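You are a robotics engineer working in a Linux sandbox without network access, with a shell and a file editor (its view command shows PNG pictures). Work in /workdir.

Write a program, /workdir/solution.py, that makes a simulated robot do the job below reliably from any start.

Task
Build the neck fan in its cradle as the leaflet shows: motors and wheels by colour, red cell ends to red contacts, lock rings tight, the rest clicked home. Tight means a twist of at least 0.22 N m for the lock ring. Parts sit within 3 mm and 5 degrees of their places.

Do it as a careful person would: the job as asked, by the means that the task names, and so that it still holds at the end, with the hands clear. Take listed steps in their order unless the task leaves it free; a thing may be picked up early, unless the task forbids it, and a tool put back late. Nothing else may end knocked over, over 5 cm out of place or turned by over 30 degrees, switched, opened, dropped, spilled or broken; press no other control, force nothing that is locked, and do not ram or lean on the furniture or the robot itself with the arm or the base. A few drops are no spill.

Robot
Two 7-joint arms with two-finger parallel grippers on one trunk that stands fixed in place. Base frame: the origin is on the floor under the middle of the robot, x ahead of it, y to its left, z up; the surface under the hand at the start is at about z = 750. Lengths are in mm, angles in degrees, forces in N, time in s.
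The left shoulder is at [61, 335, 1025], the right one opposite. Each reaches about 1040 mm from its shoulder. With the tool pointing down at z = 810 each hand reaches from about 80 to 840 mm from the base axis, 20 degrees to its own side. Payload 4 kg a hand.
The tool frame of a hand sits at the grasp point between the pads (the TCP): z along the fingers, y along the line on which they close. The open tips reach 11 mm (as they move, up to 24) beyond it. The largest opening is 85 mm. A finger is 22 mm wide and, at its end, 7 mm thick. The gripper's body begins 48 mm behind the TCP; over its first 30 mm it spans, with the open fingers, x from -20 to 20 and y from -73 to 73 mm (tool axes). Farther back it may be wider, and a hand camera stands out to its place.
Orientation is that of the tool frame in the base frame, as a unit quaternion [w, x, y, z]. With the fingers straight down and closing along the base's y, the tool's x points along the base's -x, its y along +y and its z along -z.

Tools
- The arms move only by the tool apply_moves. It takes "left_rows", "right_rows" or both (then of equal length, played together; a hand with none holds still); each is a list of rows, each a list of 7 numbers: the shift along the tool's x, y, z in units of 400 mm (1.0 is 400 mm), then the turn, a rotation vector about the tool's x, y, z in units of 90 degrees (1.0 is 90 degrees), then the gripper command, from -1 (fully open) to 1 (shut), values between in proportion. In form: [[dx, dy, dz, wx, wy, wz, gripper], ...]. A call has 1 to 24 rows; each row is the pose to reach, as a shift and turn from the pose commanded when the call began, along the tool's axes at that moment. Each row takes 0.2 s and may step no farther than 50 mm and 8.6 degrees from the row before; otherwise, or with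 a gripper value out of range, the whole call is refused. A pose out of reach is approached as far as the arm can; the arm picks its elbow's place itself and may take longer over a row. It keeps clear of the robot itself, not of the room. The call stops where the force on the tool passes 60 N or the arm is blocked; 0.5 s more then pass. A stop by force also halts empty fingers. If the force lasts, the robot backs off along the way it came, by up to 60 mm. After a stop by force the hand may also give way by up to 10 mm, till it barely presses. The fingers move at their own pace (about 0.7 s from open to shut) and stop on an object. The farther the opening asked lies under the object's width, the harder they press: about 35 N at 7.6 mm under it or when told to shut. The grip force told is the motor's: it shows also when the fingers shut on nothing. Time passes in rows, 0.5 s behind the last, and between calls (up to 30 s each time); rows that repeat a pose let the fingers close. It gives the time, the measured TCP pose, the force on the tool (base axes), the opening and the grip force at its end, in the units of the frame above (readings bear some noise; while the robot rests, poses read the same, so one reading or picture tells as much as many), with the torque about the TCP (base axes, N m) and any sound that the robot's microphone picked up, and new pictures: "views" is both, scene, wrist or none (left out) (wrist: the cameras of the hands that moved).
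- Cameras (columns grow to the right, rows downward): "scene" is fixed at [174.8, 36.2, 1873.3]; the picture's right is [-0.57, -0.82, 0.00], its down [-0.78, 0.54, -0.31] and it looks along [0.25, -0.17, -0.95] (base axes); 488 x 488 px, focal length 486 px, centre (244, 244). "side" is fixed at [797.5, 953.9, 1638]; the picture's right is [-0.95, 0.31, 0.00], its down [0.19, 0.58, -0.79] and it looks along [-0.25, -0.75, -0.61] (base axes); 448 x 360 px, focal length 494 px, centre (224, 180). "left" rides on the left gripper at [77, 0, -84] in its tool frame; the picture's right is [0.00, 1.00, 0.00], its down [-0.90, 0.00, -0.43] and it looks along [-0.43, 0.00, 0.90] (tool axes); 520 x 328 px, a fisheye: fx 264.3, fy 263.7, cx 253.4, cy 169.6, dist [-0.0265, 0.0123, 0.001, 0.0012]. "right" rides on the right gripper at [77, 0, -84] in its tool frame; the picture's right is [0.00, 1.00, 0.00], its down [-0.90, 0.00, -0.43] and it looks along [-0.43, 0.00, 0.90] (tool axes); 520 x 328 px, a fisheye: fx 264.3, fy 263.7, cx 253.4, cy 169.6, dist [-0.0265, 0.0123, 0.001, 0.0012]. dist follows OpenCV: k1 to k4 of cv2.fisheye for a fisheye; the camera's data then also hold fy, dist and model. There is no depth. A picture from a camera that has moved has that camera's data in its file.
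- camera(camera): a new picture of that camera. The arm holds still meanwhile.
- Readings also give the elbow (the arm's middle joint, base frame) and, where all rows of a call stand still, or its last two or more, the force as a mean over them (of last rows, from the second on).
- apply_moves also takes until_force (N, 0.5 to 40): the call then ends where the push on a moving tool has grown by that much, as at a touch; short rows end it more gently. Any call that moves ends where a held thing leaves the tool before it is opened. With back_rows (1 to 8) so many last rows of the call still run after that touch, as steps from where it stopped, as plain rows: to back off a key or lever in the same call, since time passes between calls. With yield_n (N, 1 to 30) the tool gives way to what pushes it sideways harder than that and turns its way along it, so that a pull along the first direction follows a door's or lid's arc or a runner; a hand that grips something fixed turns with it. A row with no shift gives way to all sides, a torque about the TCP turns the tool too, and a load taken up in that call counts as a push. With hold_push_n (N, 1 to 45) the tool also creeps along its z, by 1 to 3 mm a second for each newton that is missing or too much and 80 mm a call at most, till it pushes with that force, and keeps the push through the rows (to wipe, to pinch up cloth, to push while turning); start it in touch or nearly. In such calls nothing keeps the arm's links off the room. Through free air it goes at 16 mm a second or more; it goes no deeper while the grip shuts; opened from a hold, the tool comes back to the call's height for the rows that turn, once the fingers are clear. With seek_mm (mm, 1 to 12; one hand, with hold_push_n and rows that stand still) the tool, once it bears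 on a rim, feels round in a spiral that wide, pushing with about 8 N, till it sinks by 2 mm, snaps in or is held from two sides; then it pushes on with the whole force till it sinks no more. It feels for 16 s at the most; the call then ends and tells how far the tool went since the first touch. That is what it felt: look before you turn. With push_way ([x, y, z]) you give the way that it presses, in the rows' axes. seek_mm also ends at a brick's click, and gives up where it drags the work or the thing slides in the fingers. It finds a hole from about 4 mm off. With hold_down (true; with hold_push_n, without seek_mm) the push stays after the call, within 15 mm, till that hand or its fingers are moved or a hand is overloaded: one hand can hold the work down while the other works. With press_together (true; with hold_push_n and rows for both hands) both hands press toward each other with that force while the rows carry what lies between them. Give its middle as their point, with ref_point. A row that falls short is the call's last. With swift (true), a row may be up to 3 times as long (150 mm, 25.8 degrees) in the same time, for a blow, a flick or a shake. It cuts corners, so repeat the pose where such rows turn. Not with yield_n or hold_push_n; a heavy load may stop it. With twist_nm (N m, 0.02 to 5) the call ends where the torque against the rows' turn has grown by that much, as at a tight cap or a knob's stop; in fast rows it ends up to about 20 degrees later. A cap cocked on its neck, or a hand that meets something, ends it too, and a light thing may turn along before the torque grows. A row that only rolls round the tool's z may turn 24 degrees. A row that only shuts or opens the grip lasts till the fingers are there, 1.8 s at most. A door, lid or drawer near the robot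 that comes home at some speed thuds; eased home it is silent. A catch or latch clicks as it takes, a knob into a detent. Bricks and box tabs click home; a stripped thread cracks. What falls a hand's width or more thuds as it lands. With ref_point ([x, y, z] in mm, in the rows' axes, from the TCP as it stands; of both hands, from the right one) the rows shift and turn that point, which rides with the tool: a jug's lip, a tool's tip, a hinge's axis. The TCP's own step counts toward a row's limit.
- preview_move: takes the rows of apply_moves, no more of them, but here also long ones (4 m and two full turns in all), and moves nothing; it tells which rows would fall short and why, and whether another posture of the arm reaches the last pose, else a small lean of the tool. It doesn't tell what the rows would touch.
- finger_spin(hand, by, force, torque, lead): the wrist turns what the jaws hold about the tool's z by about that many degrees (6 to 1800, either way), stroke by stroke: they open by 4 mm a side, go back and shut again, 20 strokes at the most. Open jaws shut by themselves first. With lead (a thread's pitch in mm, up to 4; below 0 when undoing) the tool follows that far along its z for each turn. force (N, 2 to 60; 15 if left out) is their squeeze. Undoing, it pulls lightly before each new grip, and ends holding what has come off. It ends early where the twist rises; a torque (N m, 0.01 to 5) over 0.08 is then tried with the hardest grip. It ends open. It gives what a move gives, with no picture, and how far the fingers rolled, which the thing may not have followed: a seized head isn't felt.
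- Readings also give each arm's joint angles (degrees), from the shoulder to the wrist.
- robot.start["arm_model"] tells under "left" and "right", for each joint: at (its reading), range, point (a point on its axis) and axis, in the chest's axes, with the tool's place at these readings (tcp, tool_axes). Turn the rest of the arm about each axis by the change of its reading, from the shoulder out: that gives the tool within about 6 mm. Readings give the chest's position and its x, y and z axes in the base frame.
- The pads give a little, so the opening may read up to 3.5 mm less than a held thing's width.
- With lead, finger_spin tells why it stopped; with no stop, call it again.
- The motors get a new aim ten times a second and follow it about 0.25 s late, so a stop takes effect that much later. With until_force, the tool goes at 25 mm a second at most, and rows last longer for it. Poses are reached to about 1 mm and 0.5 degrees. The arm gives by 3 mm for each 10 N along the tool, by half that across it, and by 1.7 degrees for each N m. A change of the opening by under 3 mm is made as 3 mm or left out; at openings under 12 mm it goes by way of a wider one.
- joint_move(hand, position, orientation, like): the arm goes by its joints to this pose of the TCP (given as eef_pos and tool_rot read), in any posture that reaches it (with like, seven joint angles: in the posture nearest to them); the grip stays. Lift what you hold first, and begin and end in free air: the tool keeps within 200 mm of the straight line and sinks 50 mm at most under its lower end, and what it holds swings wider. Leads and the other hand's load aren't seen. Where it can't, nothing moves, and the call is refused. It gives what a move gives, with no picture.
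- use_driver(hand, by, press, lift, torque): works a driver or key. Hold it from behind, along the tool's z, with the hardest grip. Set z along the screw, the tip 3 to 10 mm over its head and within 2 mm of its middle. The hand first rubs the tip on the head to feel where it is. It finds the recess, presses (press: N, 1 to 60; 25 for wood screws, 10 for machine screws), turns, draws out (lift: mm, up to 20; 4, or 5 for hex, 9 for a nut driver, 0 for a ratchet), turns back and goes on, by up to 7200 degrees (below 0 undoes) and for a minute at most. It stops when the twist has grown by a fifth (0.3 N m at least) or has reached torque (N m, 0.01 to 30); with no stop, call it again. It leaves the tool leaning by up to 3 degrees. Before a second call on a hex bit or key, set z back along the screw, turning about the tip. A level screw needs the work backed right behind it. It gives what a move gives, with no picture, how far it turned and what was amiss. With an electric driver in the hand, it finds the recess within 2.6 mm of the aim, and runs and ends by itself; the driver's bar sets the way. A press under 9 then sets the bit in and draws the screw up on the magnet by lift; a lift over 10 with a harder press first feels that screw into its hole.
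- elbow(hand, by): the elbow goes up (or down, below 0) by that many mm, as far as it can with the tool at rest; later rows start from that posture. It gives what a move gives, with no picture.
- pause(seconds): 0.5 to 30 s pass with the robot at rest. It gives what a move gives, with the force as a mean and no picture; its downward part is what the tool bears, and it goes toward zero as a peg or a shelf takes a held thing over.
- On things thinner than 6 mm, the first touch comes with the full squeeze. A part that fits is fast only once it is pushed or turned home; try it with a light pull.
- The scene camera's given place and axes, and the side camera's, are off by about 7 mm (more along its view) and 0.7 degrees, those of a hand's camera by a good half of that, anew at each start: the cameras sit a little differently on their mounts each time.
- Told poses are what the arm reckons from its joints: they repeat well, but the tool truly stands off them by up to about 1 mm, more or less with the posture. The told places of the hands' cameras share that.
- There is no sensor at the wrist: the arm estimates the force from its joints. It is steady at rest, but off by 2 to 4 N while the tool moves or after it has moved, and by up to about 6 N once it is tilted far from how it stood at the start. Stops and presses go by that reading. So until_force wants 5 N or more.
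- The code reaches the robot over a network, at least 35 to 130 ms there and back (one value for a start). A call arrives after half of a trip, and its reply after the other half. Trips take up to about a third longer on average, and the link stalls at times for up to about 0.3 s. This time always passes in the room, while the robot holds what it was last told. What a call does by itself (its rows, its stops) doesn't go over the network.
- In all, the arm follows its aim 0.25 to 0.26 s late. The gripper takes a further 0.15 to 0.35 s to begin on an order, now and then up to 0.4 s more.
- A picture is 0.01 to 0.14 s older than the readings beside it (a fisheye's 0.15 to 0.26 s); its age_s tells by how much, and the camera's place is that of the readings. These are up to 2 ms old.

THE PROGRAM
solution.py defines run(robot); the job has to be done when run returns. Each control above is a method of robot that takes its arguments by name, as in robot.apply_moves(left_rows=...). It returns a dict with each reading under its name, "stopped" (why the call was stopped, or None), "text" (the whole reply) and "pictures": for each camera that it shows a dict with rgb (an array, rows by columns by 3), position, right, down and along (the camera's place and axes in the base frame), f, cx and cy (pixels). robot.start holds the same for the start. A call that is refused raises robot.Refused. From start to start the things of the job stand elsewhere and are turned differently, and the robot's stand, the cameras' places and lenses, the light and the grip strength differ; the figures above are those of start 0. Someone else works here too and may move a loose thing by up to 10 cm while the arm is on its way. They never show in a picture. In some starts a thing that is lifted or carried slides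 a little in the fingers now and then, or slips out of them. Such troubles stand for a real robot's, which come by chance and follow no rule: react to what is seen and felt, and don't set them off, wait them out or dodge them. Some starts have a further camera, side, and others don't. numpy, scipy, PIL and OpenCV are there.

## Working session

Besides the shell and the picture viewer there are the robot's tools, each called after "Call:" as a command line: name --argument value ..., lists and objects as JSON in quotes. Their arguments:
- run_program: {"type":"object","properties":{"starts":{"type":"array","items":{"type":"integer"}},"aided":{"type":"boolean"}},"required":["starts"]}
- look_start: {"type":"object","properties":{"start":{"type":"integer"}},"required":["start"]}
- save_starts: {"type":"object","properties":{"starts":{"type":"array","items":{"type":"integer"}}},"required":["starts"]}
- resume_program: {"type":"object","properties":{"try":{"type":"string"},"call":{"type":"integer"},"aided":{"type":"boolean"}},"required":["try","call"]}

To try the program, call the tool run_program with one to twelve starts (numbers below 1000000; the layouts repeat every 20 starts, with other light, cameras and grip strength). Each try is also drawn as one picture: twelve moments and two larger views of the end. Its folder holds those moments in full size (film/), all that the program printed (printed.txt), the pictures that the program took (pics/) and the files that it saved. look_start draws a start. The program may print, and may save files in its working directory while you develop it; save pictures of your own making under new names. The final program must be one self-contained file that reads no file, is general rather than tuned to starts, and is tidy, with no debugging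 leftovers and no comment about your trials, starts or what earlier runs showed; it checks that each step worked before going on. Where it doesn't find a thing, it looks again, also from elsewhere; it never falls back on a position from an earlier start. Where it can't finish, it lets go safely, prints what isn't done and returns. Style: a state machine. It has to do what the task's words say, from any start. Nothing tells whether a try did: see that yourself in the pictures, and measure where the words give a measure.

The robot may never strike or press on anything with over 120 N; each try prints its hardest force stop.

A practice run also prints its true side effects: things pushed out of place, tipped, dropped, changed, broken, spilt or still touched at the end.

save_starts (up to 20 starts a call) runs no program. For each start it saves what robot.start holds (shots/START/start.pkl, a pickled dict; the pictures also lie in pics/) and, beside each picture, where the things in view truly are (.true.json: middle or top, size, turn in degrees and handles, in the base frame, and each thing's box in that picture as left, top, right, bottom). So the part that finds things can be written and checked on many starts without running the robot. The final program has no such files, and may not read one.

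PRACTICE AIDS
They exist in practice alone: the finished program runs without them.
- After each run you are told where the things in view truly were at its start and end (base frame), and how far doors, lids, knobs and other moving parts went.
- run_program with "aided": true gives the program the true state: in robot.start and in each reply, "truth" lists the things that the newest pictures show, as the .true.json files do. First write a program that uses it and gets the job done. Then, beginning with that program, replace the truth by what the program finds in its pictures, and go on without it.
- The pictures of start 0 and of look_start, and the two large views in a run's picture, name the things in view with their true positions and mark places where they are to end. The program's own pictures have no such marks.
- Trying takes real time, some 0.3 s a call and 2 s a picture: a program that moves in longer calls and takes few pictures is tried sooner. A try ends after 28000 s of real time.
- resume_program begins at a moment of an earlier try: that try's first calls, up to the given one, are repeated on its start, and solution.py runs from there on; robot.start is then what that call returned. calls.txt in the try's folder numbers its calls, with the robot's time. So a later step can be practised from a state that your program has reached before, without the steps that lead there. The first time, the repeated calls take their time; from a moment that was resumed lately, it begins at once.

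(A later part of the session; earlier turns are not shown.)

```bash
cd /workdir; cat src/f_machine.py
```

```text
# ---------------------------------------------------------------- the state machine

TRAVEL_Z = 850.0
PARK_Z = 980.0
SURVEY_Z = 1040.0
RING_TORQUE = 0.45      # N m; twice what counts as tight
RING_PITCH = 2.5
GOOD_FIT, GOOD_CALIBRATION = 0.3, 0.55
MOST_SLIDE = 2.5
FAIR_LIE, SURE_LIE = 0.42, 0.6
MOST_TRIES = 20


class State(Enum):
    LOCATE = auto()
    SURVEY = auto()
    PLAN = auto()
    INSPECT = auto()
    SEARCH = auto()
    GRASP = auto()
    CARRY = auto()
    SET_DOWN = auto()
    ALIGN = auto()
    INSERT = auto()
    SCREW = auto()
    CHECK = auto()
    RECOVER = auto()
    HUNT = auto()
    IDENTIFY = auto()
    SETTLE = auto()
    RESCUE = auto()
    FINISH = auto()
    DONE = auto()


class Builder:
    """Each state is a method of the same name that returns the next state."""

    def __init__(self, robot):
        self.link = Link(robot)
        self.arms = [Arm(self.link, side) for side in ("left", "right")]
        self.steps = [list(step) for step in STEPS]
        self.filled, self.doubtful, self.parts, self.parked = [], [], [], set()
        self.first_views, self.leads, self.failed_grips = [], [], []
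        self.room = self.first_room = self.arm = self.move = self.held = self.lost = self.fallen = None
        self.tries = self.regrips = self.surveys = 0
        self.settled = False

    def run(self):
        state = State.LOCATE
        while state is not State.DONE:
            try:
                state = getattr(self, state.name.lower())()
            except Dropped:
                state = State.RECOVER
            except (self.link.robot.Refused, ValueError) as trouble:
                print(f"Cannot go on in state {state.name}: {trouble}")
                state = State.DONE if state is State.FINISH else State.FINISH
        missing = [f"{seat} is fast but not at its height" for seat in self.doubtful]
        missing += [str(seat) for step in self.steps for seat in step]
        print("Not done: " + ", ".join(missing) if missing else "The neck fan is built.")

    # -- getting about

    @staticmethod
    def detour(arm, start, end):
        """The corners of a way between two points that keeps to the robot's side of the leaflet."""
        if distance(start, end) < 130:
            return start, end
        return [np.array([min(x, arm.band.at[0] + 80), y, z]) for x, y, z in (start, end)]

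    def travel(self, arm, target, height=TRAVEL_Z, hold=0):
        """Goes up, across and down to a pose."""
        start = arm.pose
        height = max(height, min(start.at[2], target.at[2]))
        ends = [pose.shifted(max(height - pose.at[2], 0) * UP) for pose in (start, target)]
        if start.at[2] < height - 3:
            arm.move(ends[0])
        for corner, end in zip(self.detour(arm, ends[0].at, ends[1].at), ends):
            if distance(corner, end.at) > 15:
                arm.move(Pose(corner, end.axes))
        if target.at[2] < height - 3:
            arm.move(ends[1])
        arm.move(target, hold)

    def clear_height(self, goal, hull):
        """The height at which the foot of a held thing passes over all that lies on its way."""
        start = self.arm.pose.at
        corners = itertools.pairwise([start, *self.detour(self.arm, start, goal), goal])
        way = np.vstack([np.linspace(a[:2], b[:2], 30) for a, b in corners])
        swept = (way[:, None] + disc(np.hypot(hull[:, 0], hull[:, 1]).max() + 12)).reshape(-1, 2)
        return max(self.room.ground(swept).max(), TABLE_Z + TALLEST_PART) + 14

    def park(self, arm):
        if arm not in self.parked:
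            side = arm.band.at[1] + (540 if arm.side == "left" else -430)
            place = (390.0, arm.sign * max(arm.sign * side, 330.0), PARK_Z)
            self.travel(arm, Pose.of(*place, arm.bearing(place) + 180), TRAVEL_Z + 40)
            arm.raise_elbow()
            if arm.is_wound:
                arm.unwind()
            self.parked.add(arm)

    def take_up(self, arm):
        """Makes this the working arm and gets the other out of its way."""
        for other in self.arms:
            if other is not arm or other.is_wound:
                self.park(other)
        self.parked.discard(arm)
        self.arm = arm

    def rise(self, arm):
        arm.shift(max(TRAVEL_Z + 10 - arm.pose.at[2], 0) * UP)

    def look_from(self, arm, hand):
        self.take_up(arm)
        arm.gap = FULL_OPENING
        self.travel(arm, arm.leaning(hand), hold=2)
        arm.raise_elbow()
        return arm.look()

    def look_over(self, arm, point):
        """A picture of a wide patch of the table round a point."""
        return self.look_from(arm, Pose.of(point[0], point[1], SURVEY_Z, arm.bearing(point) + 180))

    def look_round(self, point):
        """Close pictures of a point from three sides, by the arm that gets there best."""
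        def cost(arm, hand):
            return min(posture_cost(arm, hand, self.room), 50) + distance(hand.at, point) / 40

        def vantage(arm, twist):
            over = Pose.of(*point[:2], TRAVEL_Z + 10, arm.bearing(point) + twist)
            toward = np.append((arm.shoulder - over.at)[:2], 0) / distance(arm.shoulder, point)
            return min((arm.leaning(over.shifted(back * toward)) for back in (0, 40, 80, 120)),
                       key=lambda hand: cost(arm, hand))

        tours = {arm: [vantage(arm, twist) for twist in (120, 180, 240)] for arm in self.arms}
        arm = min(tours, key=lambda arm: sum(cost(arm, hand) for hand in tours[arm]))
        return [self.look_from(arm, hand) for hand in tours[arm] if cost(arm, hand) < 15]

    # -- measuring

    @property
    def built(self):
        """The solids of the band with all that has been fitted so far."""
        return BAND + [solid for seat in self.filled for solid in seat.solids]

    def fit_mount(self, arm, views, body, reaches):
        """Fits the band's pose and the seat of the arm's camera together."""
        def poses(values):
            return (Pose.of(*values[:2], PLATE_Z, values[2]),
                    Pose(CAMERA_IN_HAND.at + values[3:6], CAMERA_IN_HAND.axes @ turn(*values[6:])))

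        def place(view, values):
            band, mount = poses(values)
            return (view.hand @ mount).inverse @ band

        guess = [*arm.band.at[:2], arm.band.yaw, *(arm.mount.at - CAMERA_IN_HAND.at),
                 *rotation_vector(CAMERA_IN_HAND.axes.T @ arm.mount.axes)]
        values, quality = fit_edges(views, body, place, guess, [8, 8, 3, 3, 3, 3, 0.4, 0.4, 0.4], reaches)
        arm.band, arm.mount = poses(values)
        return quality

    def calibrate(self, arm, views):
        """Looks at the cradle with the hand turned to several sides."""
        arm.mount, arm.band = CAMERA_IN_HAND, spot_band(views) or arm.band
        self.fit_mount(arm, views, Body(PLATE), (10, 6, 4))
        views = views[:2]
        for twist in (180, 135, 95, 225, 262):
            centre = arm.band((0.0, 0.0, 0.0))
            views.append(self.look_from(arm, Pose.of(*centre[:2], PLATE_Z + 125, arm.bearing(centre) + twist)))
            self.fit_mount(arm, views, Body(*CRADLE), (7, 4, 3))
        return self.fit_mount(arm, views, Body(*CRADLE, *BAND), (3, 2, 2))

    def gauge(self, arm):
        """Feels for the cradle's plate between the band's arms, to learn how the arm errs in height."""
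        spot = arm.band((0.0, TRAY_Y - 20, finger_reach(0.0)))
        tips_down = Pose.of(*spot, arm.bearing(spot) + 180)
        arm.gap = 0.0
        self.travel(arm, tips_down.shifted(12 * UP))
        if arm.lower(tips_down.shifted(-10 * UP)) and abs(arm.pose.at[2] - spot[2]) < 4:
            arm.bias = arm.pose.at[2] - spot[2]
        self.rise(arm)

    def fit_part(self, part, views):
        """Refines the pose of a part that lies on the table; a cell may also lie on its rest, or half on it."""
        def place(view, values):
            return view.camera.inverse @ Pose.of(*values)

        def fit(z, loose):
            spread = [4, 4, 3 * loose, 6 if part.kind.period else 0.01, 5 * loose]
            guess = [*part.pose.at[:2], z, part.pose.yaw, 0.0]
            values, quality = fit_edges(views, part.kind.body, place, guess, spread, (7, 4, 3, 2, 2))
            return Pose.of(*values), quality - 0.08 * loose

        lies = [(TABLE_Z, 0.002)]
        if part.kind is CELL:
            lies = lies + [(REST_Z, 0.002), (REST_Z, 1.0)] if len(views) > 1 else [((TABLE_Z + REST_Z) / 2, 0.002)]
        return max((fit(*lie) for lie in lies), key=lambda fit: fit[1])

    def fit_held(self, view):
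        """Measures the part in the hand, where it may have slid since it was gripped."""
        move = self.move

        def place(view, values):
            return view.arm.mount.inverse @ held_pose(values, move.grasp_yaw)

        def fit(guess, spread):
            return fit_edges([view], move.part.kind.body, place, guess, spread, (3, 2, 2))

        known = np.array([*self.held.at, (self.held @ Pose.of(yaw=move.grasp_yaw)).pitch])
        firm = fit(known, (1.0, 0.5, 0.05, 0.1))
        slid = max((fit(known + (0, 0, z, 0), (0.3, 0.4, 1.0, 1.0)) for z in np.arange(-9, 10, 1.5)),
                   key=lambda fit: fit[1])
        values, quality = slid if slid[1] > firm[1] + 0.08 else firm
        return held_pose(values, move.grasp_yaw), quality

    def fit_band(self, arm, view):
        """Measures the band near the seat in hand, as it has some play in its cradle."""
        def place(view, values):
            return view.camera.inverse @ Pose.of(*values[:2], PLATE_Z, values[2])

        body = Body(*self.built, *(replace(solid, shows="") for solid in CRADLE))
        guess = [*arm.band.at[:2], arm.band.yaw]
        values, quality = fit_edges([view], body, place, guess, (1.5, 1.5, 0.15), (4, 3, 2, 2))
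        return Pose.of(*values[:2], PLATE_Z, values[2]) if quality > GOOD_FIT else arm.band

    def measure_lie(self, kind, point):
        """The part of a kind that lies near a point in whatever way, as a list of one or none."""
        views = self.look_round(point)
        known = Body(*(replace(solid, shows="top foot sides") for solid in CRADLE), *self.built)
        for view in views:
            view.hide_edges(known, view.arm.band)
        heights = [0, *(self.room.ground(disc(30) + point) - TABLE_Z),
                   *(other.kind.body.height for other in self.parts if distance(other.pose.at, point) < 40)]
        floors = TABLE_Z + 8 * np.unique(np.round(np.array(heights) / 8))
        seated = [self.resting(self.arm, seat) for seat in self.steps[0] if seat.kind is kind]
        guesses = [pose for pose in seated if distance(pose.at, point) < 40] + list(lie_guesses(kind, point, floors))
        part = fit_lie(kind, views, guesses, self.room)
        twin = any(other.kind is kind and distance(other.pose.at, part.pose.at) < 15 for other in self.parts)
        return [] if part.score < FAIR_LIE or twin or colour_share(kind, views, part.pose) < 0.2 else [part]

    @staticmethod
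    def resting(arm, seat):
        """The pose of a part that lies in its seat but isn't home yet."""
        return (arm.band @ seat.pose).shifted(seat.kind.rests * UP)

    def seat_under(self, part):
        """The open seat in which a fallen part lies squarely, or None."""
        kind = part.kind
        for seat in self.steps[0]:
            pose = self.resting(self.arm, seat).inverse @ part.pose
            x, y, z = replace(part, pose=pose).middle - kind.body.height / 2 * UP
            tilt = {CELL: abs(pose.pitch), RING: abs(wrap(pose.tilt, 180))}.get(kind, pose.tilt)
            turned = abs(wrap(pose.yaw, kind.period)) if kind.period else 0.0
            if seat.kind is kind and math.hypot(x, y) < 4 and z < 3.5 and tilt < 12 and turned < 8:
                return seat
        return None

    def loose_parts(self, view, centre, radius):
        """The parts that a picture shows round a point, outside the cradle and the leaflet."""
        area = (max(centre[0] - radius, WORK_AREA[0]), min(centre[0] + radius, WORK_AREA[1]),
                centre[1] - radius, centre[1] + radius)
        return [part for part in spot_parts(view, area)
                if not within(PLATE.size, *view.arm.band.inverse(part.pose.at)[:2])]

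    def note_parts(self, sightings):
        """Keeps the best sightings of each kind, as many as there are seats left for it."""
        seats = [seat for step in self.steps for seat in step]
        sightings = distinct(sightings)
        self.parts = [part for kind in KINDS for part in
                      [part for part in sightings if part.kind is kind][:sum(seat.kind is kind for seat in seats)]]

    # -- the states

    def locate(self):
        """Finds the cradle, in the first pictures or else in new ones."""
        def views():
            yield from (View(arm, self.link.readings["pictures"][arm.side]) for arm in self.arms)
            for x, arm in itertools.product((480.0, 600.0, 360.0), self.arms):
                arm.move(Pose.of(x, 200.0 * arm.sign, SURVEY_Z + 50, 180), hold=2)
                yield arm.look()

        for view in views():
            if band := spot_band([view]):
                for arm in self.arms:
                    arm.band = band
                return State.SURVEY
        print("The cradle is not to be seen.")
        return State.DONE

    def survey(self):
        """Looks over the whole table; a later survey does so from other places."""
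        if self.surveys == 4 and not self.first_views:
            return State.FINISH
        offset = (0.0, 45.0, -40.0, 20.0)[self.surveys % 4]
        self.surveys += 1
        views = []
        for arm in self.arms:
            stops = [(x + offset / 4, arm.band.at[1] + arm.sign * (y - offset), SURVEY_Z, 180, pitch)
                     for y, order in ((390, 1), (130, -1)) for x, pitch in ((400, 0), (500, 0), (600, 15))[::order]]
            seen = [self.look_from(arm, Pose.of(*stop)) for stop in stops]
            views += seen
            if not self.first_views:
                if self.calibrate(arm, [seen[4], seen[3], seen[5]]) < GOOD_CALIBRATION:
                    return State.SURVEY
                self.gauge(arm)
        self.room = Room(views, self.arm.band, self.built)
        if not self.first_views:
            self.first_views, self.first_room = views, self.room
        self.note_parts([part for view in views for part in self.loose_parts(view, view.hand.at, 300)])
        return State.PLAN

    def plan(self):
        """Chooses part, arm and grip for a seat of the first step that isn't done."""
        if not self.steps or not self.count_try():
            return State.FINISH
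        seats = self.steps[0]
        moves = {(seat, part): best_move(self.arms, part, seat, self.room, self.parts)
                 for seat in seats for part in self.parts if part.kind is seat.kind}
        costs = {match: move.cost if move else RELAY_COST for match, move in moves.items()}
        choices = [choice for choice in itertools.combinations(moves, len(seats))
< truncated lines 323-356 >
...aw).shifted(hover * UP), hold=3)
        close = arm.look()
        pose, quality = self.fit_part(part, [close])
        if quality < GOOD_FIT or distance(pose.at, part.pose.at) > 4:
            return State.SEARCH
        part.pose, _ = self.fit_part(part, [view, close])
        return State.GRASP

    def search(self):
        """Looks from higher up for a part that isn't where it was."""
        part = self.move.part
        self.rise(self.arm)
        for seen in distinct(self.loose_parts(self.look_over(self.arm, part.pose.at), part.pose.at, 230)):
            if seen.kind is part.kind and seen.score > 0.6 and not self.is_known(seen.pose.at, part):
                if self.tries < 4 or distance(seen.pose.at, part.pose.at) > 20:
                    part.pose = seen.pose
                    return State.PLAN
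        return self.lose(part)

    def is_known(self, point, but=None):
        return any(distance(point, part.pose.at) < 22 for part in self.parts if part is not but)

    def grasp(self):
        move = self.move
        arm, part = move.arm, move.part
        if self.pinch(grasp_pose(arm, part.kind, part.pose, move.grasp_yaw), part.kind.width, 2.5):
            self.held = in_hand(arm.pose, part.pose, move.grasp_yaw)
            self.fallen, self.settled, self.link.clicks = None, False, 0
            return State.CARRY
        return State.PLAN if self.tries < 3 else self.lose(part)

    def pinch(self, hand, width, slack):
        """Comes down to a pose and shuts the fingers. True if they got there and hold something this wide."""
        arm, gap, hand = self.arm, self.arm.gap, hand.shifted(self.arm.bias * UP)
        if any(arm.lower(hand @ Pose.of(z=back)) for back in (6.0, 0.0)):
            arm.shift(1.5 * UP)
        if arm.pose.at[2] < hand.at[2] + slack:
            arm.set_gap(0.0)
            arm.holding = -1.6 * slack < arm.opening - width < slack
            if arm.holding:
                return True
            arm.set_gap(gap)
        self.failed_grips.append(hand)
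        self.rise(arm)
        return False

    def count_try(self):
        self.tries += 1
        return self.tries <= MOST_TRIES

    def carry(self):
        """Brings the part over its goal, no higher than it takes to clear what lies on the way."""
        move = self.move
        arm, hull = move.arm, move.part.kind.body.hull
        goal = arm.band @ move.goal if move.seat else move.goal
        over = goal.shifted((self.clear_height(goal.at, hull) - goal.at[2]) * UP) @ self.held.inverse
        self.travel(arm, over, over.at[2], hold=3)
        return State.ALIGN if move.seat else State.SET_DOWN

    def put_back(self, reason):
        """Sends the held part back to where it lay, to be gripped anew."""
        print(f"The {self.move.part.kind.name} {reason}, so it is gripped anew.")
        self.move = replace(self.move, goal=self.move.part.pose, seat=None)
        self.regrips += 1
        return State.CARRY

    def set_down(self):
        move = self.move
        move.arm.lower((move.goal @ self.held.inverse).shifted(-10 * UP))
        move.part.pose = move.goal
        self.let_go(APPROACH_PLAY)
        self.rise(move.arm)
        return State.PLAN

    def let_go(self, play):
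        self.arm.set_gap(self.move.part.kind.width + play)

    def align(self):
        """Measures the held part and its seat in one picture."""
        arm = self.move.arm
        view = arm.look()
        gripped = self.held
        self.held, quality = self.fit_held(view)
        if (np.linalg.norm(self.held.at - gripped.at) > MOST_SLIDE or quality < GOOD_FIT) and self.regrips < 4:
            return self.put_back("has slid in the fingers")
        view.hide((view.hand @ self.held)(self.move.part.kind.body.hull))
        arm.band = self.fit_band(arm, view)
        return State.INSERT

    def insert(self):
        """Lowers the part into its seat and pushes it home."""
        move = self.move
        arm, kind = move.arm, move.part.kind
        home = arm.band @ move.goal @ self.held.inverse
        touched = arm.descend(home.shifted((kind.rim + 2) * UP))
        if kind is CELL:
            self.lay_in(arm, home)
        elif not touched:
            arm.lower(home.shifted(-5 * UP))
        gentle = kind in (RED_WHEEL, BLUE_WHEEL, CELL)      # pressed in the grip, these would wedge
        if not gentle and arm.pose.at[2] - home.at[2] > kind.rests + 1.8:
            arm.seek(4, 10)
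        if self.link.clicks < 1 and arm.pose.at[2] - home.at[2] > (9.0 if gentle else kind.rests + 2.5):
            return self.put_back("does not go into its seat")
        if kind is RING:
            return State.SCREW
        if kind.push and not gentle and self.link.clicks < 1:
            arm.press(kind.push)
        self.let_go(kind.play)
        return State.CHECK

    def lay_in(self, arm, home):
        """Tries a cell at several places between its contacts. The fingers stay over the tray's walls."""
        for along in (0.0, 1.2, -1.2, 2.4, -2.4, 3.6, -3.6):
            aim = home @ Pose.of(x=along)
            if along:
                arm.move(aim.shifted((arm.pose.at[2] + 3 - aim.at[2]) * UP), hold=1)
            arm.lower(aim.shifted(4 * UP))
            if arm.pose.at[2] - home.at[2] < CELL.rests + 2:
                return

    def screw(self):
        """Turns the lock ring down until the twist rises."""
        move = self.move
        arm = move.arm
        upright = Pose.of(*(arm.band @ move.goal).at[:2], arm.pose.at[2], arm.pose.yaw)
        if np.degrees(np.linalg.norm(arm.pose.axes[:2, 2])) > 1.5:
            self.let_go(RING.play)
            arm.move(upright)
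        reply = self.link.call("finger_spin", hand=arm.side, by=1200, torque=RING_TORQUE, lead=RING_PITCH)
        tight, rolled = "twist" in (reply["stopped"] or ""), reply["fingers rolled"]
        if tight and rolled < 300:      # too soon, so it sits askew
            self.link.call("finger_spin", hand=arm.side, by=-rolled - 120, lead=-RING_PITCH)
        self.link.clicks = int(tight and rolled >= 300)
        arm.gap = 0.0
        self.let_go(RING.play)
        return State.CHECK

    def check(self):
        """Counts the part as fitted if it has clicked or come tight and stands at the right height.

        A part that is fast is never taken out again, since the band would come out of its cradle with it.
        """
        move = self.move
        if move.part.kind.feel_gap is None:
            home = self.link.clicks >= 1
        else:
            home = self.feel_home() or (self.link.clicks >= 1 and self.feel_home())
        self.rise(move.arm)
        if not home and self.link.clicks < 1:
            return self.lose(move.part, (move.arm.band @ move.goal).at)
        if not home:
            self.doubtful.append(move.seat)
        self.filled.append(move.seat)
        self.room.add(move.seat.solids)
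        self.parts.remove(move.part)
        self.steps = [rest for step in self.steps if (rest := [seat for seat in step if seat is not move.seat])]
        self.tries, self.regrips, self.failed_grips = 0, 0, []
        return State.PLAN

    def feel_home(self):
        """Feels the part's height with the fingertips, and presses it home if it isn't yet."""
        arm, kind = self.arm, self.move.part.kind
        top = (arm.band @ self.move.goal)((kind.body.height + finger_reach(kind.feel_gap) + arm.bias) * UP)
        top = Pose.of(*top, arm.pose.yaw)

        def excess():
            arm.lower(top.shifted(-4 * UP))
            return arm.pose.at[2] - top.at[2]

        arm.shift((top.at[2] + 16 - arm.pose.at[2]) * UP)
        arm.set_gap(kind.feel_gap)
        if arm.opening > kind.feel_gap + 4:
            self.let_go(kind.play)
            return False
        arm.move(top.shifted(11 * UP))
        proud = excess()
        for radius in (3.5, 4.5, 5.5) if kind is not RING else ():
            if kind.rests + 1.5 < proud < 10:
                arm.stir(radius)
                arm.move(top.shifted((proud + 2) * UP))
                proud = excess()
        if kind.push and (self.link.clicks < 1 or proud > 1.2) and -1.8 < proud < kind.rests + 1.5:
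            arm.press(kind.push + 4)
            proud = arm.pose.at[2] - top.at[2]
        return abs(proud) < 1.8 and (self.link.clicks >= 1 or kind is GRILLE)

    def recover(self):
        """Picks up the thread after a part has left the fingers, which it also does when it clicks home."""
        move, arm = self.move, self.arm
        if not self.fallen and move.seat and distance(arm.pose.at, (arm.band @ move.goal).at) < 8:
            self.let_go(move.part.kind.play)
            if self.link.clicks >= 1:
                return State.CHECK
        part = self.fallen or move.part
        print(f"The {part.kind.name} has slipped out of the fingers.")
        self.rise(arm)
        return self.lose(part, arm.pose.at)

    def lose(self, part, *leads):
        """Strikes a part from the known ones."""
        self.parts = [other for other in self.parts if other is not part]
        return self.miss(part.kind, *leads, part.middle)

    def miss(self, kind, *leads):
        """Notes what is missing and where it may be."""
        self.lost, self.leads = kind, list(leads)
        return State.HUNT if self.count_try() else State.FINISH

    def hunt(self):
        """Looks for the lost part by taking the first pictures of the table again and comparing them."""
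        views = [self.look_from(first.arm, first.hand) for first in self.first_views]
        room = self.room = Room(views, self.arm.band, self.built)
        for view, seat in itertools.product(views, self.filled):
            view.hide((view.arm.band @ seat.pose)(seat.kind.body.hull))
        things = [thing for thing in new_things(views, self.first_views)
                  if room.clearance[room.cells(thing[None])] > -20]
        things.sort(key=lambda thing: 2 * self.is_known(thing) + self.first_room.small[room.cells(thing[None])][0])
        things = things[:6]
        self.leads = things + [lead for lead in self.leads if all(distance(lead, thing) > 10 for thing in things)]
        return State.IDENTIFY

    def identify(self):
        """Looks closely at the leads, to tell where the lost part is and how it lies."""
        sightings = []
        while self.leads and all(seen.score < SURE_LIE for seen in sightings):
            sightings += self.measure_lie(self.lost, self.leads.pop(0)[:2])
        if not sightings:
            return State.SURVEY
        part = self.fallen = max(sightings, key=lambda seen: seen.score)
        if self.seat_under(part) and (part.kind is RING or self.link.clicks >= 1 or not self.settled):
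            return State.SETTLE
        pose = part.pose
        self.room.leave_out(part)
        if abs(pose.pitch if part.kind is CELL else pose.tilt) < 6 and abs(pose.at[2] - TABLE_Z) < 3:
            standing = replace(part, pose=Pose.of(*pose.at[:2], TABLE_Z, pose.yaw))
            grips = [grasp_pose(arm, part.kind, standing.pose, grasp_yaw)
                     for arm in self.arms for _, grasp_yaw, _ in grasps(arm, standing, self.room, self.parts)]
            if grips and all(self.grip_risk(grip, part.kind.width + APPROACH_PLAY) < 2 for grip in grips):
                self.parts.append(standing)
                return State.PLAN
        return State.RESCUE

    def settle(self):
        """Brings home a part that has fallen into its seat. Lifting a lock ring off its thread would lift the band."""
        part, seat = self.fallen, self.seat_under(self.fallen)
        kind = part.kind
        hands = {(arm, yaw): grasp_pose(arm, kind, self.resting(arm, seat), yaw)
                 for arm in self.arms for yaw in grasp_yaws(kind)}
        arm, yaw = min(hands, key=lambda way: posture_cost(way[0], hands[way], self.room))
        self.move, self.settled = Move(0.0, arm, part, yaw, seat.pose, seat), True
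        self.parts.append(part)
        self.take_up(arm)
        arm.gap = kind.width + kind.play
        self.travel(arm, hands[arm, yaw].shifted(30 * UP))
        if kind in (RING, BOARD) and not self.pinch(hands[arm, yaw], kind.width, 2.5):
            return self.lose(part)
        if kind is BOARD and self.link.clicks < 1:
            arm.press(kind.push)
        if kind is RING:
            return State.SCREW
        self.let_go(kind.play)
        return State.CHECK

    def grip_risk(self, grip, opening):
        return self.room.clash(grip(finger_points(opening))) + self.failures(grip)

    def failures(self, grip):
        """Grows with the number of grips like this one that have failed."""
        return sum(8 * ramp(distance(grip.at, failed.at), 14, 4) for failed in self.failed_grips
                   if abs(grip.axes[:, 1] @ failed.axes[:, 1]) > 0.9)

    def rescue(self):
        """Turns the fallen part over, or lays it where there is room to do so."""
        part = self.fallen
        way = min((way for arm in self.arms for ways in (turnings, shifts) for way in ways(arm, part, self.room)),
                  key=lambda way: way.cost + self.failures(way.grip), default=None)
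        if way is None:
            return State.SURVEY
        arm = way.arm
        self.take_up(arm)
        arm.gap = way.opening
        self.stand_over(way.grip)
        arm.move(way.grip @ Pose.of(z=65), hold=2)
        if not self.pinch(way.grip, way.width, 4.0):
            self.stand_over(way.grip)
            self.leads.insert(0, part.middle)
            return State.IDENTIFY if self.count_try() else State.FINISH
        self.lay_down(way, (arm.pose.inverse @ part.pose)(part.kind.body.hull))
        return self.miss(part.kind, way.release.at)

    def stand_over(self, hand, height=TRAVEL_Z + 15):
        self.travel(self.arm, self.arm.leaning(Pose.of(*hand.at[:2], height, hand.yaw)), height)

    def lay_down(self, way, hull):
        """Carries a fallen part to its new place and lowers it until it, or nearly the hand, is on the table."""
        arm = way.arm
        height = self.clear_height(way.release.at, hull) - hull[:, 2].min()
        self.stand_over(way.grip, height)
        self.stand_over(way.release, height)
        hand = way.release(np.vstack([finger_points(way.width + APPROACH_PLAY), HAND_POINTS]))
        release = way.release.shifted((TABLE_Z - min(way.release(hull)[:, 2].min() + 5, hand[:, 2].min() - 3)) * UP)
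        arm.move(release.shifted(50 * UP))
        arm.lower(release)
        arm.set_gap(way.width + APPROACH_PLAY)
        self.stand_over(release)

    def finish(self):
        """Lays down what is still held and takes both hands away."""
        for arm in self.arms:
            if arm.holding:
                arm.lower(arm.pose.shifted(-90 * UP))
                arm.set_gap(min(arm.opening + APPROACH_PLAY, FULL_OPENING))
        for arm in sorted(self.arms, key=lambda arm: arm.pose.at[2]):
            self.park(arm)
        return State.DONE


def run(robot):
    Builder(robot).run()
```

```bash
cd /workdir; sed -n 318,360p src/f_machine.py; cat src/b_things.py
```

```text
        seats = self.steps[0]
        moves = {(seat, part): best_move(self.arms, part, seat, self.room, self.parts)
                 for seat in seats for part in self.parts if part.kind is seat.kind}
        costs = {match: move.cost if move else RELAY_COST for match, move in moves.items()}
        choices = [choice for choice in itertools.combinations(moves, len(seats))
                   if all(len(set(column)) == len(seats) for column in zip(*choice))]
        if not choices:
            return self.miss(min(seats, key=lambda seat: sum(part.kind is seat.kind for part in self.parts)).kind)
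        seat, part = min(min(choices, key=lambda choice: sum(map(costs.get, choice))), key=costs.get)
        self.move = moves[seat, part] or self.plan_relay(part, seat)
        return State.INSPECT if self.move else self.lose(part)

    def plan_relay(self, part, seat):
        """For a part that no arm can both reach and seat: a way to lay it down between the arms."""
        arm = min(self.arms, key=lambda arm: distance(arm.shoulder, part.pose.at))
        between = (340.0, 0.0)
        place = Room([self.look_over(arm, between)], arm.band, []).free_place(self.arms)
        return best_relay(self.arms, part, seat, place, self.room, self.parts)

    def inspect(self):
        """Looks at the part from close by, and again from just over it."""
        move = self.move
        arm, part = move.arm, move.part
        over = Pose.of(*part.pose.at[:2], TRAVEL_Z, part.pose.yaw + move.grasp_yaw)
        view = self.look_from(arm, over @ Pose.of(x=40, y=55 * np.sign(over.inverse(arm.shoulder)[1])))
        sightings = [seen for seen in distinct(self.loose_parts(view, part.pose.at, 110)) if seen.kind is part.kind]
        if not sightings:
            return State.SEARCH
        seen = min(sightings, key=lambda seen: distance(seen.pose.at, part.pose.at))
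        turned = wrap(seen.pose.yaw - part.pose.yaw, part.kind.period) if part.kind.period else 0.0
        moved = distance(seen.pose.at, part.pose.at)
        part.pose = Pose.of(*seen.pose.at, part.pose.yaw + turned)
        part.pose, _ = self.fit_part(part, [view])
        if moved > 20 or abs(turned) > 20:
            return State.PLAN

        arm.gap = part.kind.width + APPROACH_PLAY
        hover = part.kind.body.height - part.kind.grip_z + 14
        arm.move(grasp_pose(arm, part.kind, part.pose, move.grasp_yaw).shifted(hover * UP), hold=3)
        close = arm.look()
        pose, quality = self.fit_part(part, [close])
        if quality < GOOD_FIT or distance(pose.at, part.pose.at) > 4:
            return State.SEARCH
# ---------------------------------------------------------------- the things

@dataclass(frozen=True, eq=False)
class Probe:
    """Points on or round a thing, of which at least `share` should show a colour."""
    colour: str
    z: float
    points: np.ndarray
    share: float = 1.0


def loop(size):
    return outline(size, spacing=7.0)[0]


def disc(radius):
    return np.vstack([[(0.0, 0.0)], loop(radius / 2), loop(radius)])


def grid(xs, ys):
    return np.array(list(itertools.product(xs, ys)), float)


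@dataclass(frozen=True, eq=False)
class Kind:
    """A sort of part. Its frame lies under its middle, with x along its length."""
    name: str
    colour: str
    body: Body
    probes: tuple
    width: float            # between the fingers
    grip_z: float           # of the fingertips over its foot
    rim: float              # how far over its seat it first meets something when it is off centre
    rests: float            # how far over its seat it stands before it is pushed or screwed home
    push: float = 0.0       # the most that its click may need; 0 if it has none
    period: float = 0.0     # the turn after which it looks the same; 0 if it is round
    play: float = 6.0       # by how much the fingers may open in the band
    feel_gap: float = 0.0   # the opening with which the fingertips bear on its top; None if they can't
    lies: tuple = ()        # roll and pitch of the ways in which it can come to lie, other than upright


def motor(colour):
    return Kind(f"{colour} motor", colour,
                Body(Solid(8.8, 0, 13, "top foot sides"), Solid(7.6, 13, 18.9, "top sides"), Solid(6.0, 18.9, 20.8)),
                (Probe("grey", 20, disc(3), 0.6), Probe("not dark", 20, disc(3)), Probe(colour, 8, disc(10), 0.14),
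                 Probe("not table", 13, disc(6)), Probe("table", 10, loop(20))),
                width=15.0, grip_z=14.0, rim=4.5, rests=1.2, push=28.0, play=5.5, lies=((0, 90), (0, 180)))


def wheel(colour):
    return Kind(f"{colour} wheel", colour,
                Body(Solid(20.5, 0, 9.7, "top foot bore", 17.8, 1.5), Solid(11.9, 0, 19.8), Solid(9.9, 19.8, 22),
                     Solid(9.2, 0, 1, "foot")),
                (Probe(colour, 21, disc(8)), Probe(colour, 10, loop(16)), Probe(f"not {colour}", 8, loop(27))),
                width=23.8, grip_z=12.0, rim=15.5, rests=1.2, push=28.0, play=7.0,
                lies=((0, 90), (0, 132), (0, 180)))


def cover(name, length, marks, push, feel_gap):
    return Kind(name, "grey",
                Body(Solid((length, 16.85), 4.7, 18.2, "top foot"), Solid((length - 2.4, 14.4), 4.7, 6, "foot"),
                     *(Solid((1, 12), 0, 4.7, "", x=side * (length - 4)) for side in (-1, 1))),
                (Probe("pale", 18, grid(np.linspace(6 - length, length - 6, 7), (-13, 13))),
                 Probe("pale", 18, grid((4 - length, length - 4), (-10, 0, 10))),
                 Probe("not pale", 12, grid(np.linspace(6 - length, length - 6, 7), (-24, 24))),
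                 Probe("not pale", 12, grid((-8 - length, length + 8), (-10, 0, 10))), marks),
                width=33.9, grip_z=9.0, rim=5.0, rests=1.2, push=push, period=180.0, play=10.0,
                feel_gap=feel_gap, lies=((0, 180), (90, 0)))


RED_MOTOR, BLUE_MOTOR = motor("red"), motor("blue")
RED_WHEEL, BLUE_WHEEL = wheel("red"), wheel("blue")
GRILLE = Kind("intake grille", "grey",
              Body(Solid(25.3, 3, 4), Solid(21.4, 0, 17.4, "top foot bore", 19.0, 17.0), Solid(6.4, 17, 17.4),
                   Solid(19.0, 0, 1, "foot")),
              (Probe("grey", 17, disc(13)), Probe("pale", 13, loop(19.5), 0.9),
               Probe("not grey", 9, loop(31))),
              width=42.8, grip_z=9.0, rim=4.0, rests=0.0, play=10.0, lies=((0, 106), (0, 180)))
RING = Kind("lock ring", "grey",
            Body(Solid(28.9, 0, 15.3, "top foot", 26.0), Solid(26.0, 0, 1, "foot", 26.0),
                 Solid(27, 13, 15.3, "bore", 21.9)),
            (Probe("grey", 14, loop(25.4), 0.9), Probe("not grey", 6, disc(10)), Probe("not grey", 8, loop(37))),
            width=58.0, grip_z=5.0, rim=11.0, rests=3.5, play=10.0, feel_gap=48.0, lies=((0, 90), (0, 180)))
CELL = Kind("cell", "lime",
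            Body(Solid(9.1, -32.1, 22.6, "foot top sides"), Solid(9.1, 22.6, 31.1, "top sides"),
                 Solid(6.3, -32.1, 0, "foot"), frame=Pose.of(z=9.0, pitch=90.0)),
            (Probe("lime", 12, grid(np.linspace(-27, 17, 7), (-4, 4)), 0.9),
             Probe("red", 12, grid((28,), (-3, 3)), 0.8),
             Probe("not lime", 11, grid((-24, 0, 24), (-15, 15))), Probe("not lime", 11, grid((-39, 39), (-4, 4)))),
            width=18.0, grip_z=6.0, rim=15.5, rests=5.7, push=18.0, period=360.0, play=6.0)
ARM_COVER = cover("arm cover", 45.6, Probe("grey", 18, grid((-28, -14, 0, 14, 28), (0,))), 28.0, 0.0)
BOARD = Kind("switch board", "dark",
             Body(Solid((25.0, 11.1), 0, 2.6, "top foot"), Solid((8.7, 7.7), 2.6, 19.0, "top sides"),
                  Solid(5.2, 19.0, 26.0, "top sides")),
             (Probe("orange", 25, disc(3), 0.7), Probe("dark", 4, grid((-20, -14, 14, 20), (-5, 0, 5)), 0.8),
              Probe("not dark", 4, grid((-20, -12, 12, 20), (-17, 17)))),
             width=16.0, grip_z=11.5, rim=10.5, rests=1.2, push=24.0, period=180.0, play=8.0, feel_gap=None,
             lies=((0, 132), (110, 0)))
SWITCH_COVER = cover("switch cover", 33.8, Probe("not pale", 18, disc(2), 0.6), 32.0, 20.0)
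KINDS = (RED_MOTOR, BLUE_MOTOR, RED_WHEEL, BLUE_WHEEL, GRILLE, RING, CELL, ARM_COVER, BOARD, SWITCH_COVER)
TALLEST_PART = max(kind.body.height for kind in KINDS)

# The band's frame lies on the cradle's plate, with y from the pods to the nape.
RED_X, BLUE_X, POD_Y, TRAY_Y, NAPE_Y = -68.0, 68.0, -95.7, -11.9, 108.0
PLATE = Solid((107.0, 136.2), -8, 0, y=1.1)
CRADLE = [PLATE, Solid((14.8, 3.7), 0, 9.6, "top foot", y=129.5)] + [
    block.moved(x, 0) for x in (RED_X, BLUE_X) for block in (
        Solid((8.2, 24.9), 0, 9.5, "top foot", x=-25.7, y=-6.9),
        Solid((8.2, 24.9), 0, 9.5, "top foot", x=25.7, y=-6.9),
        Solid((3.7, 8.9), 0, 9.6, "top foot", x=-33.2, y=POD_Y),
        Solid((3.7, 8.9), 0, 9.6, "top foot", x=33.2, y=POD_Y),
        Solid((8.9, 3.7), 0, 9.6, "top foot", y=POD_Y - 33.2))]
BAND = [Solid((33.8, 16.8), 0, 18.4, "top foot bore", (25.3, 11.3), 5, y=NAPE_Y)] + [
    solid.moved(x, 0) for x in (RED_X, BLUE_X) for solid in (
        Solid(13.1, 3, 15.0, "top bore", 9.0, 3, y=POD_Y),
        Solid(28.8, 0, 19.2, "top foot", 22.8, 3, y=POD_Y),
        Solid(23.3, 19.2, 27.6, "bore", 22.8, y=POD_Y),
        Solid((16.8, 45.5), 0, 13.3, "top foot bore", (14.3, 42.9), 3, y=TRAY_Y),
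        Solid((8.3, 1.35), 3, 19.8, y=-46.7),
        Solid((8.2, 1.35), 3, 19.6, y=22.9),
        Solid((8.1, 3.9), 0, 13.3, y=-62.4))]
TUBES = [Solid(9.0, 0, 18, "", x=x * math.cos(angle), y=40 + BLUE_X * math.sin(angle))
         for x in (RED_X, BLUE_X) for angle in np.radians(np.arange(-3, 60, 6))]
THREADS = [Solid(26.0, 0, 27.6, "", 22.8, 3, x=x, y=POD_Y) for x in (RED_X, BLUE_X)]
BAND_PROBES = (
    Probe("blue", 16, np.vstack([loop(25) + (x, POD_Y) for x in (RED_X, BLUE_X)]), 0.7),
    Probe("blue", 12, np.vstack([grid((RED_X, BLUE_X), (-30, -12, 6)), grid((-25, 0, 25), (NAPE_Y,))]), 0.7),
    Probe("pale", 0, np.vstack([grid((-25, 25), (-120, -90, -50, 0, 40)), grid((-92, 92), (90, 122))])),
    Probe("not pale", 0, np.vstack([grid((-116, 116), (-100, 0, 100)), grid((-80, 0, 80), (-146, 148))])))


@dataclass(frozen=True, eq=False)
class Seat:
    """Where a part belongs, in the band's frame."""
    kind: Kind
    where: str
    pose: Pose

    def __str__(self):
        return f"{self.kind.name} ({self.where})"

    @property
    def solids(self):
        """What the seated part adds to the band; a part that lies across it counts as a plain box."""
        body = self.kind.body
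        if self.pose.yaw:
            length, width = body.hull[:, :2].max(axis=0)
            return [Solid((width, length), 0, body.height, "" if self.kind is CELL else "top").moved(*self.pose.at)]
        return [solid.moved(*self.pose.at) for solid in body.solids]


def pair(red_kind, blue_kind, y, z, yaw=0.0):
    return (Seat(red_kind, "red side", Pose.of(RED_X, y, z, yaw)),
            Seat(blue_kind, "blue side", Pose.of(BLUE_X, y, z, yaw)))


# The steps of the leaflet. A cell's red end is its +x end, and the red contacts lie toward the pods.
STEPS = (
    pair(RED_MOTOR, BLUE_MOTOR, POD_Y, 11.0),
    pair(RED_WHEEL, BLUE_WHEEL, POD_Y, 17.0),
    pair(GRILLE, GRILLE, POD_Y, 25.0),
    pair(RING, RING, POD_Y, 21.3),
    pair(CELL, CELL, TRAY_Y, 5.0, yaw=-90.0),
    pair(ARM_COVER, ARM_COVER, TRAY_Y, 9.0, yaw=90.0),
    (Seat(BOARD, "nape", Pose.of(0, NAPE_Y, 8.0)),),
    (Seat(SWITCH_COVER, "nape", Pose.of(0, NAPE_Y, 14.0)),),
)
```

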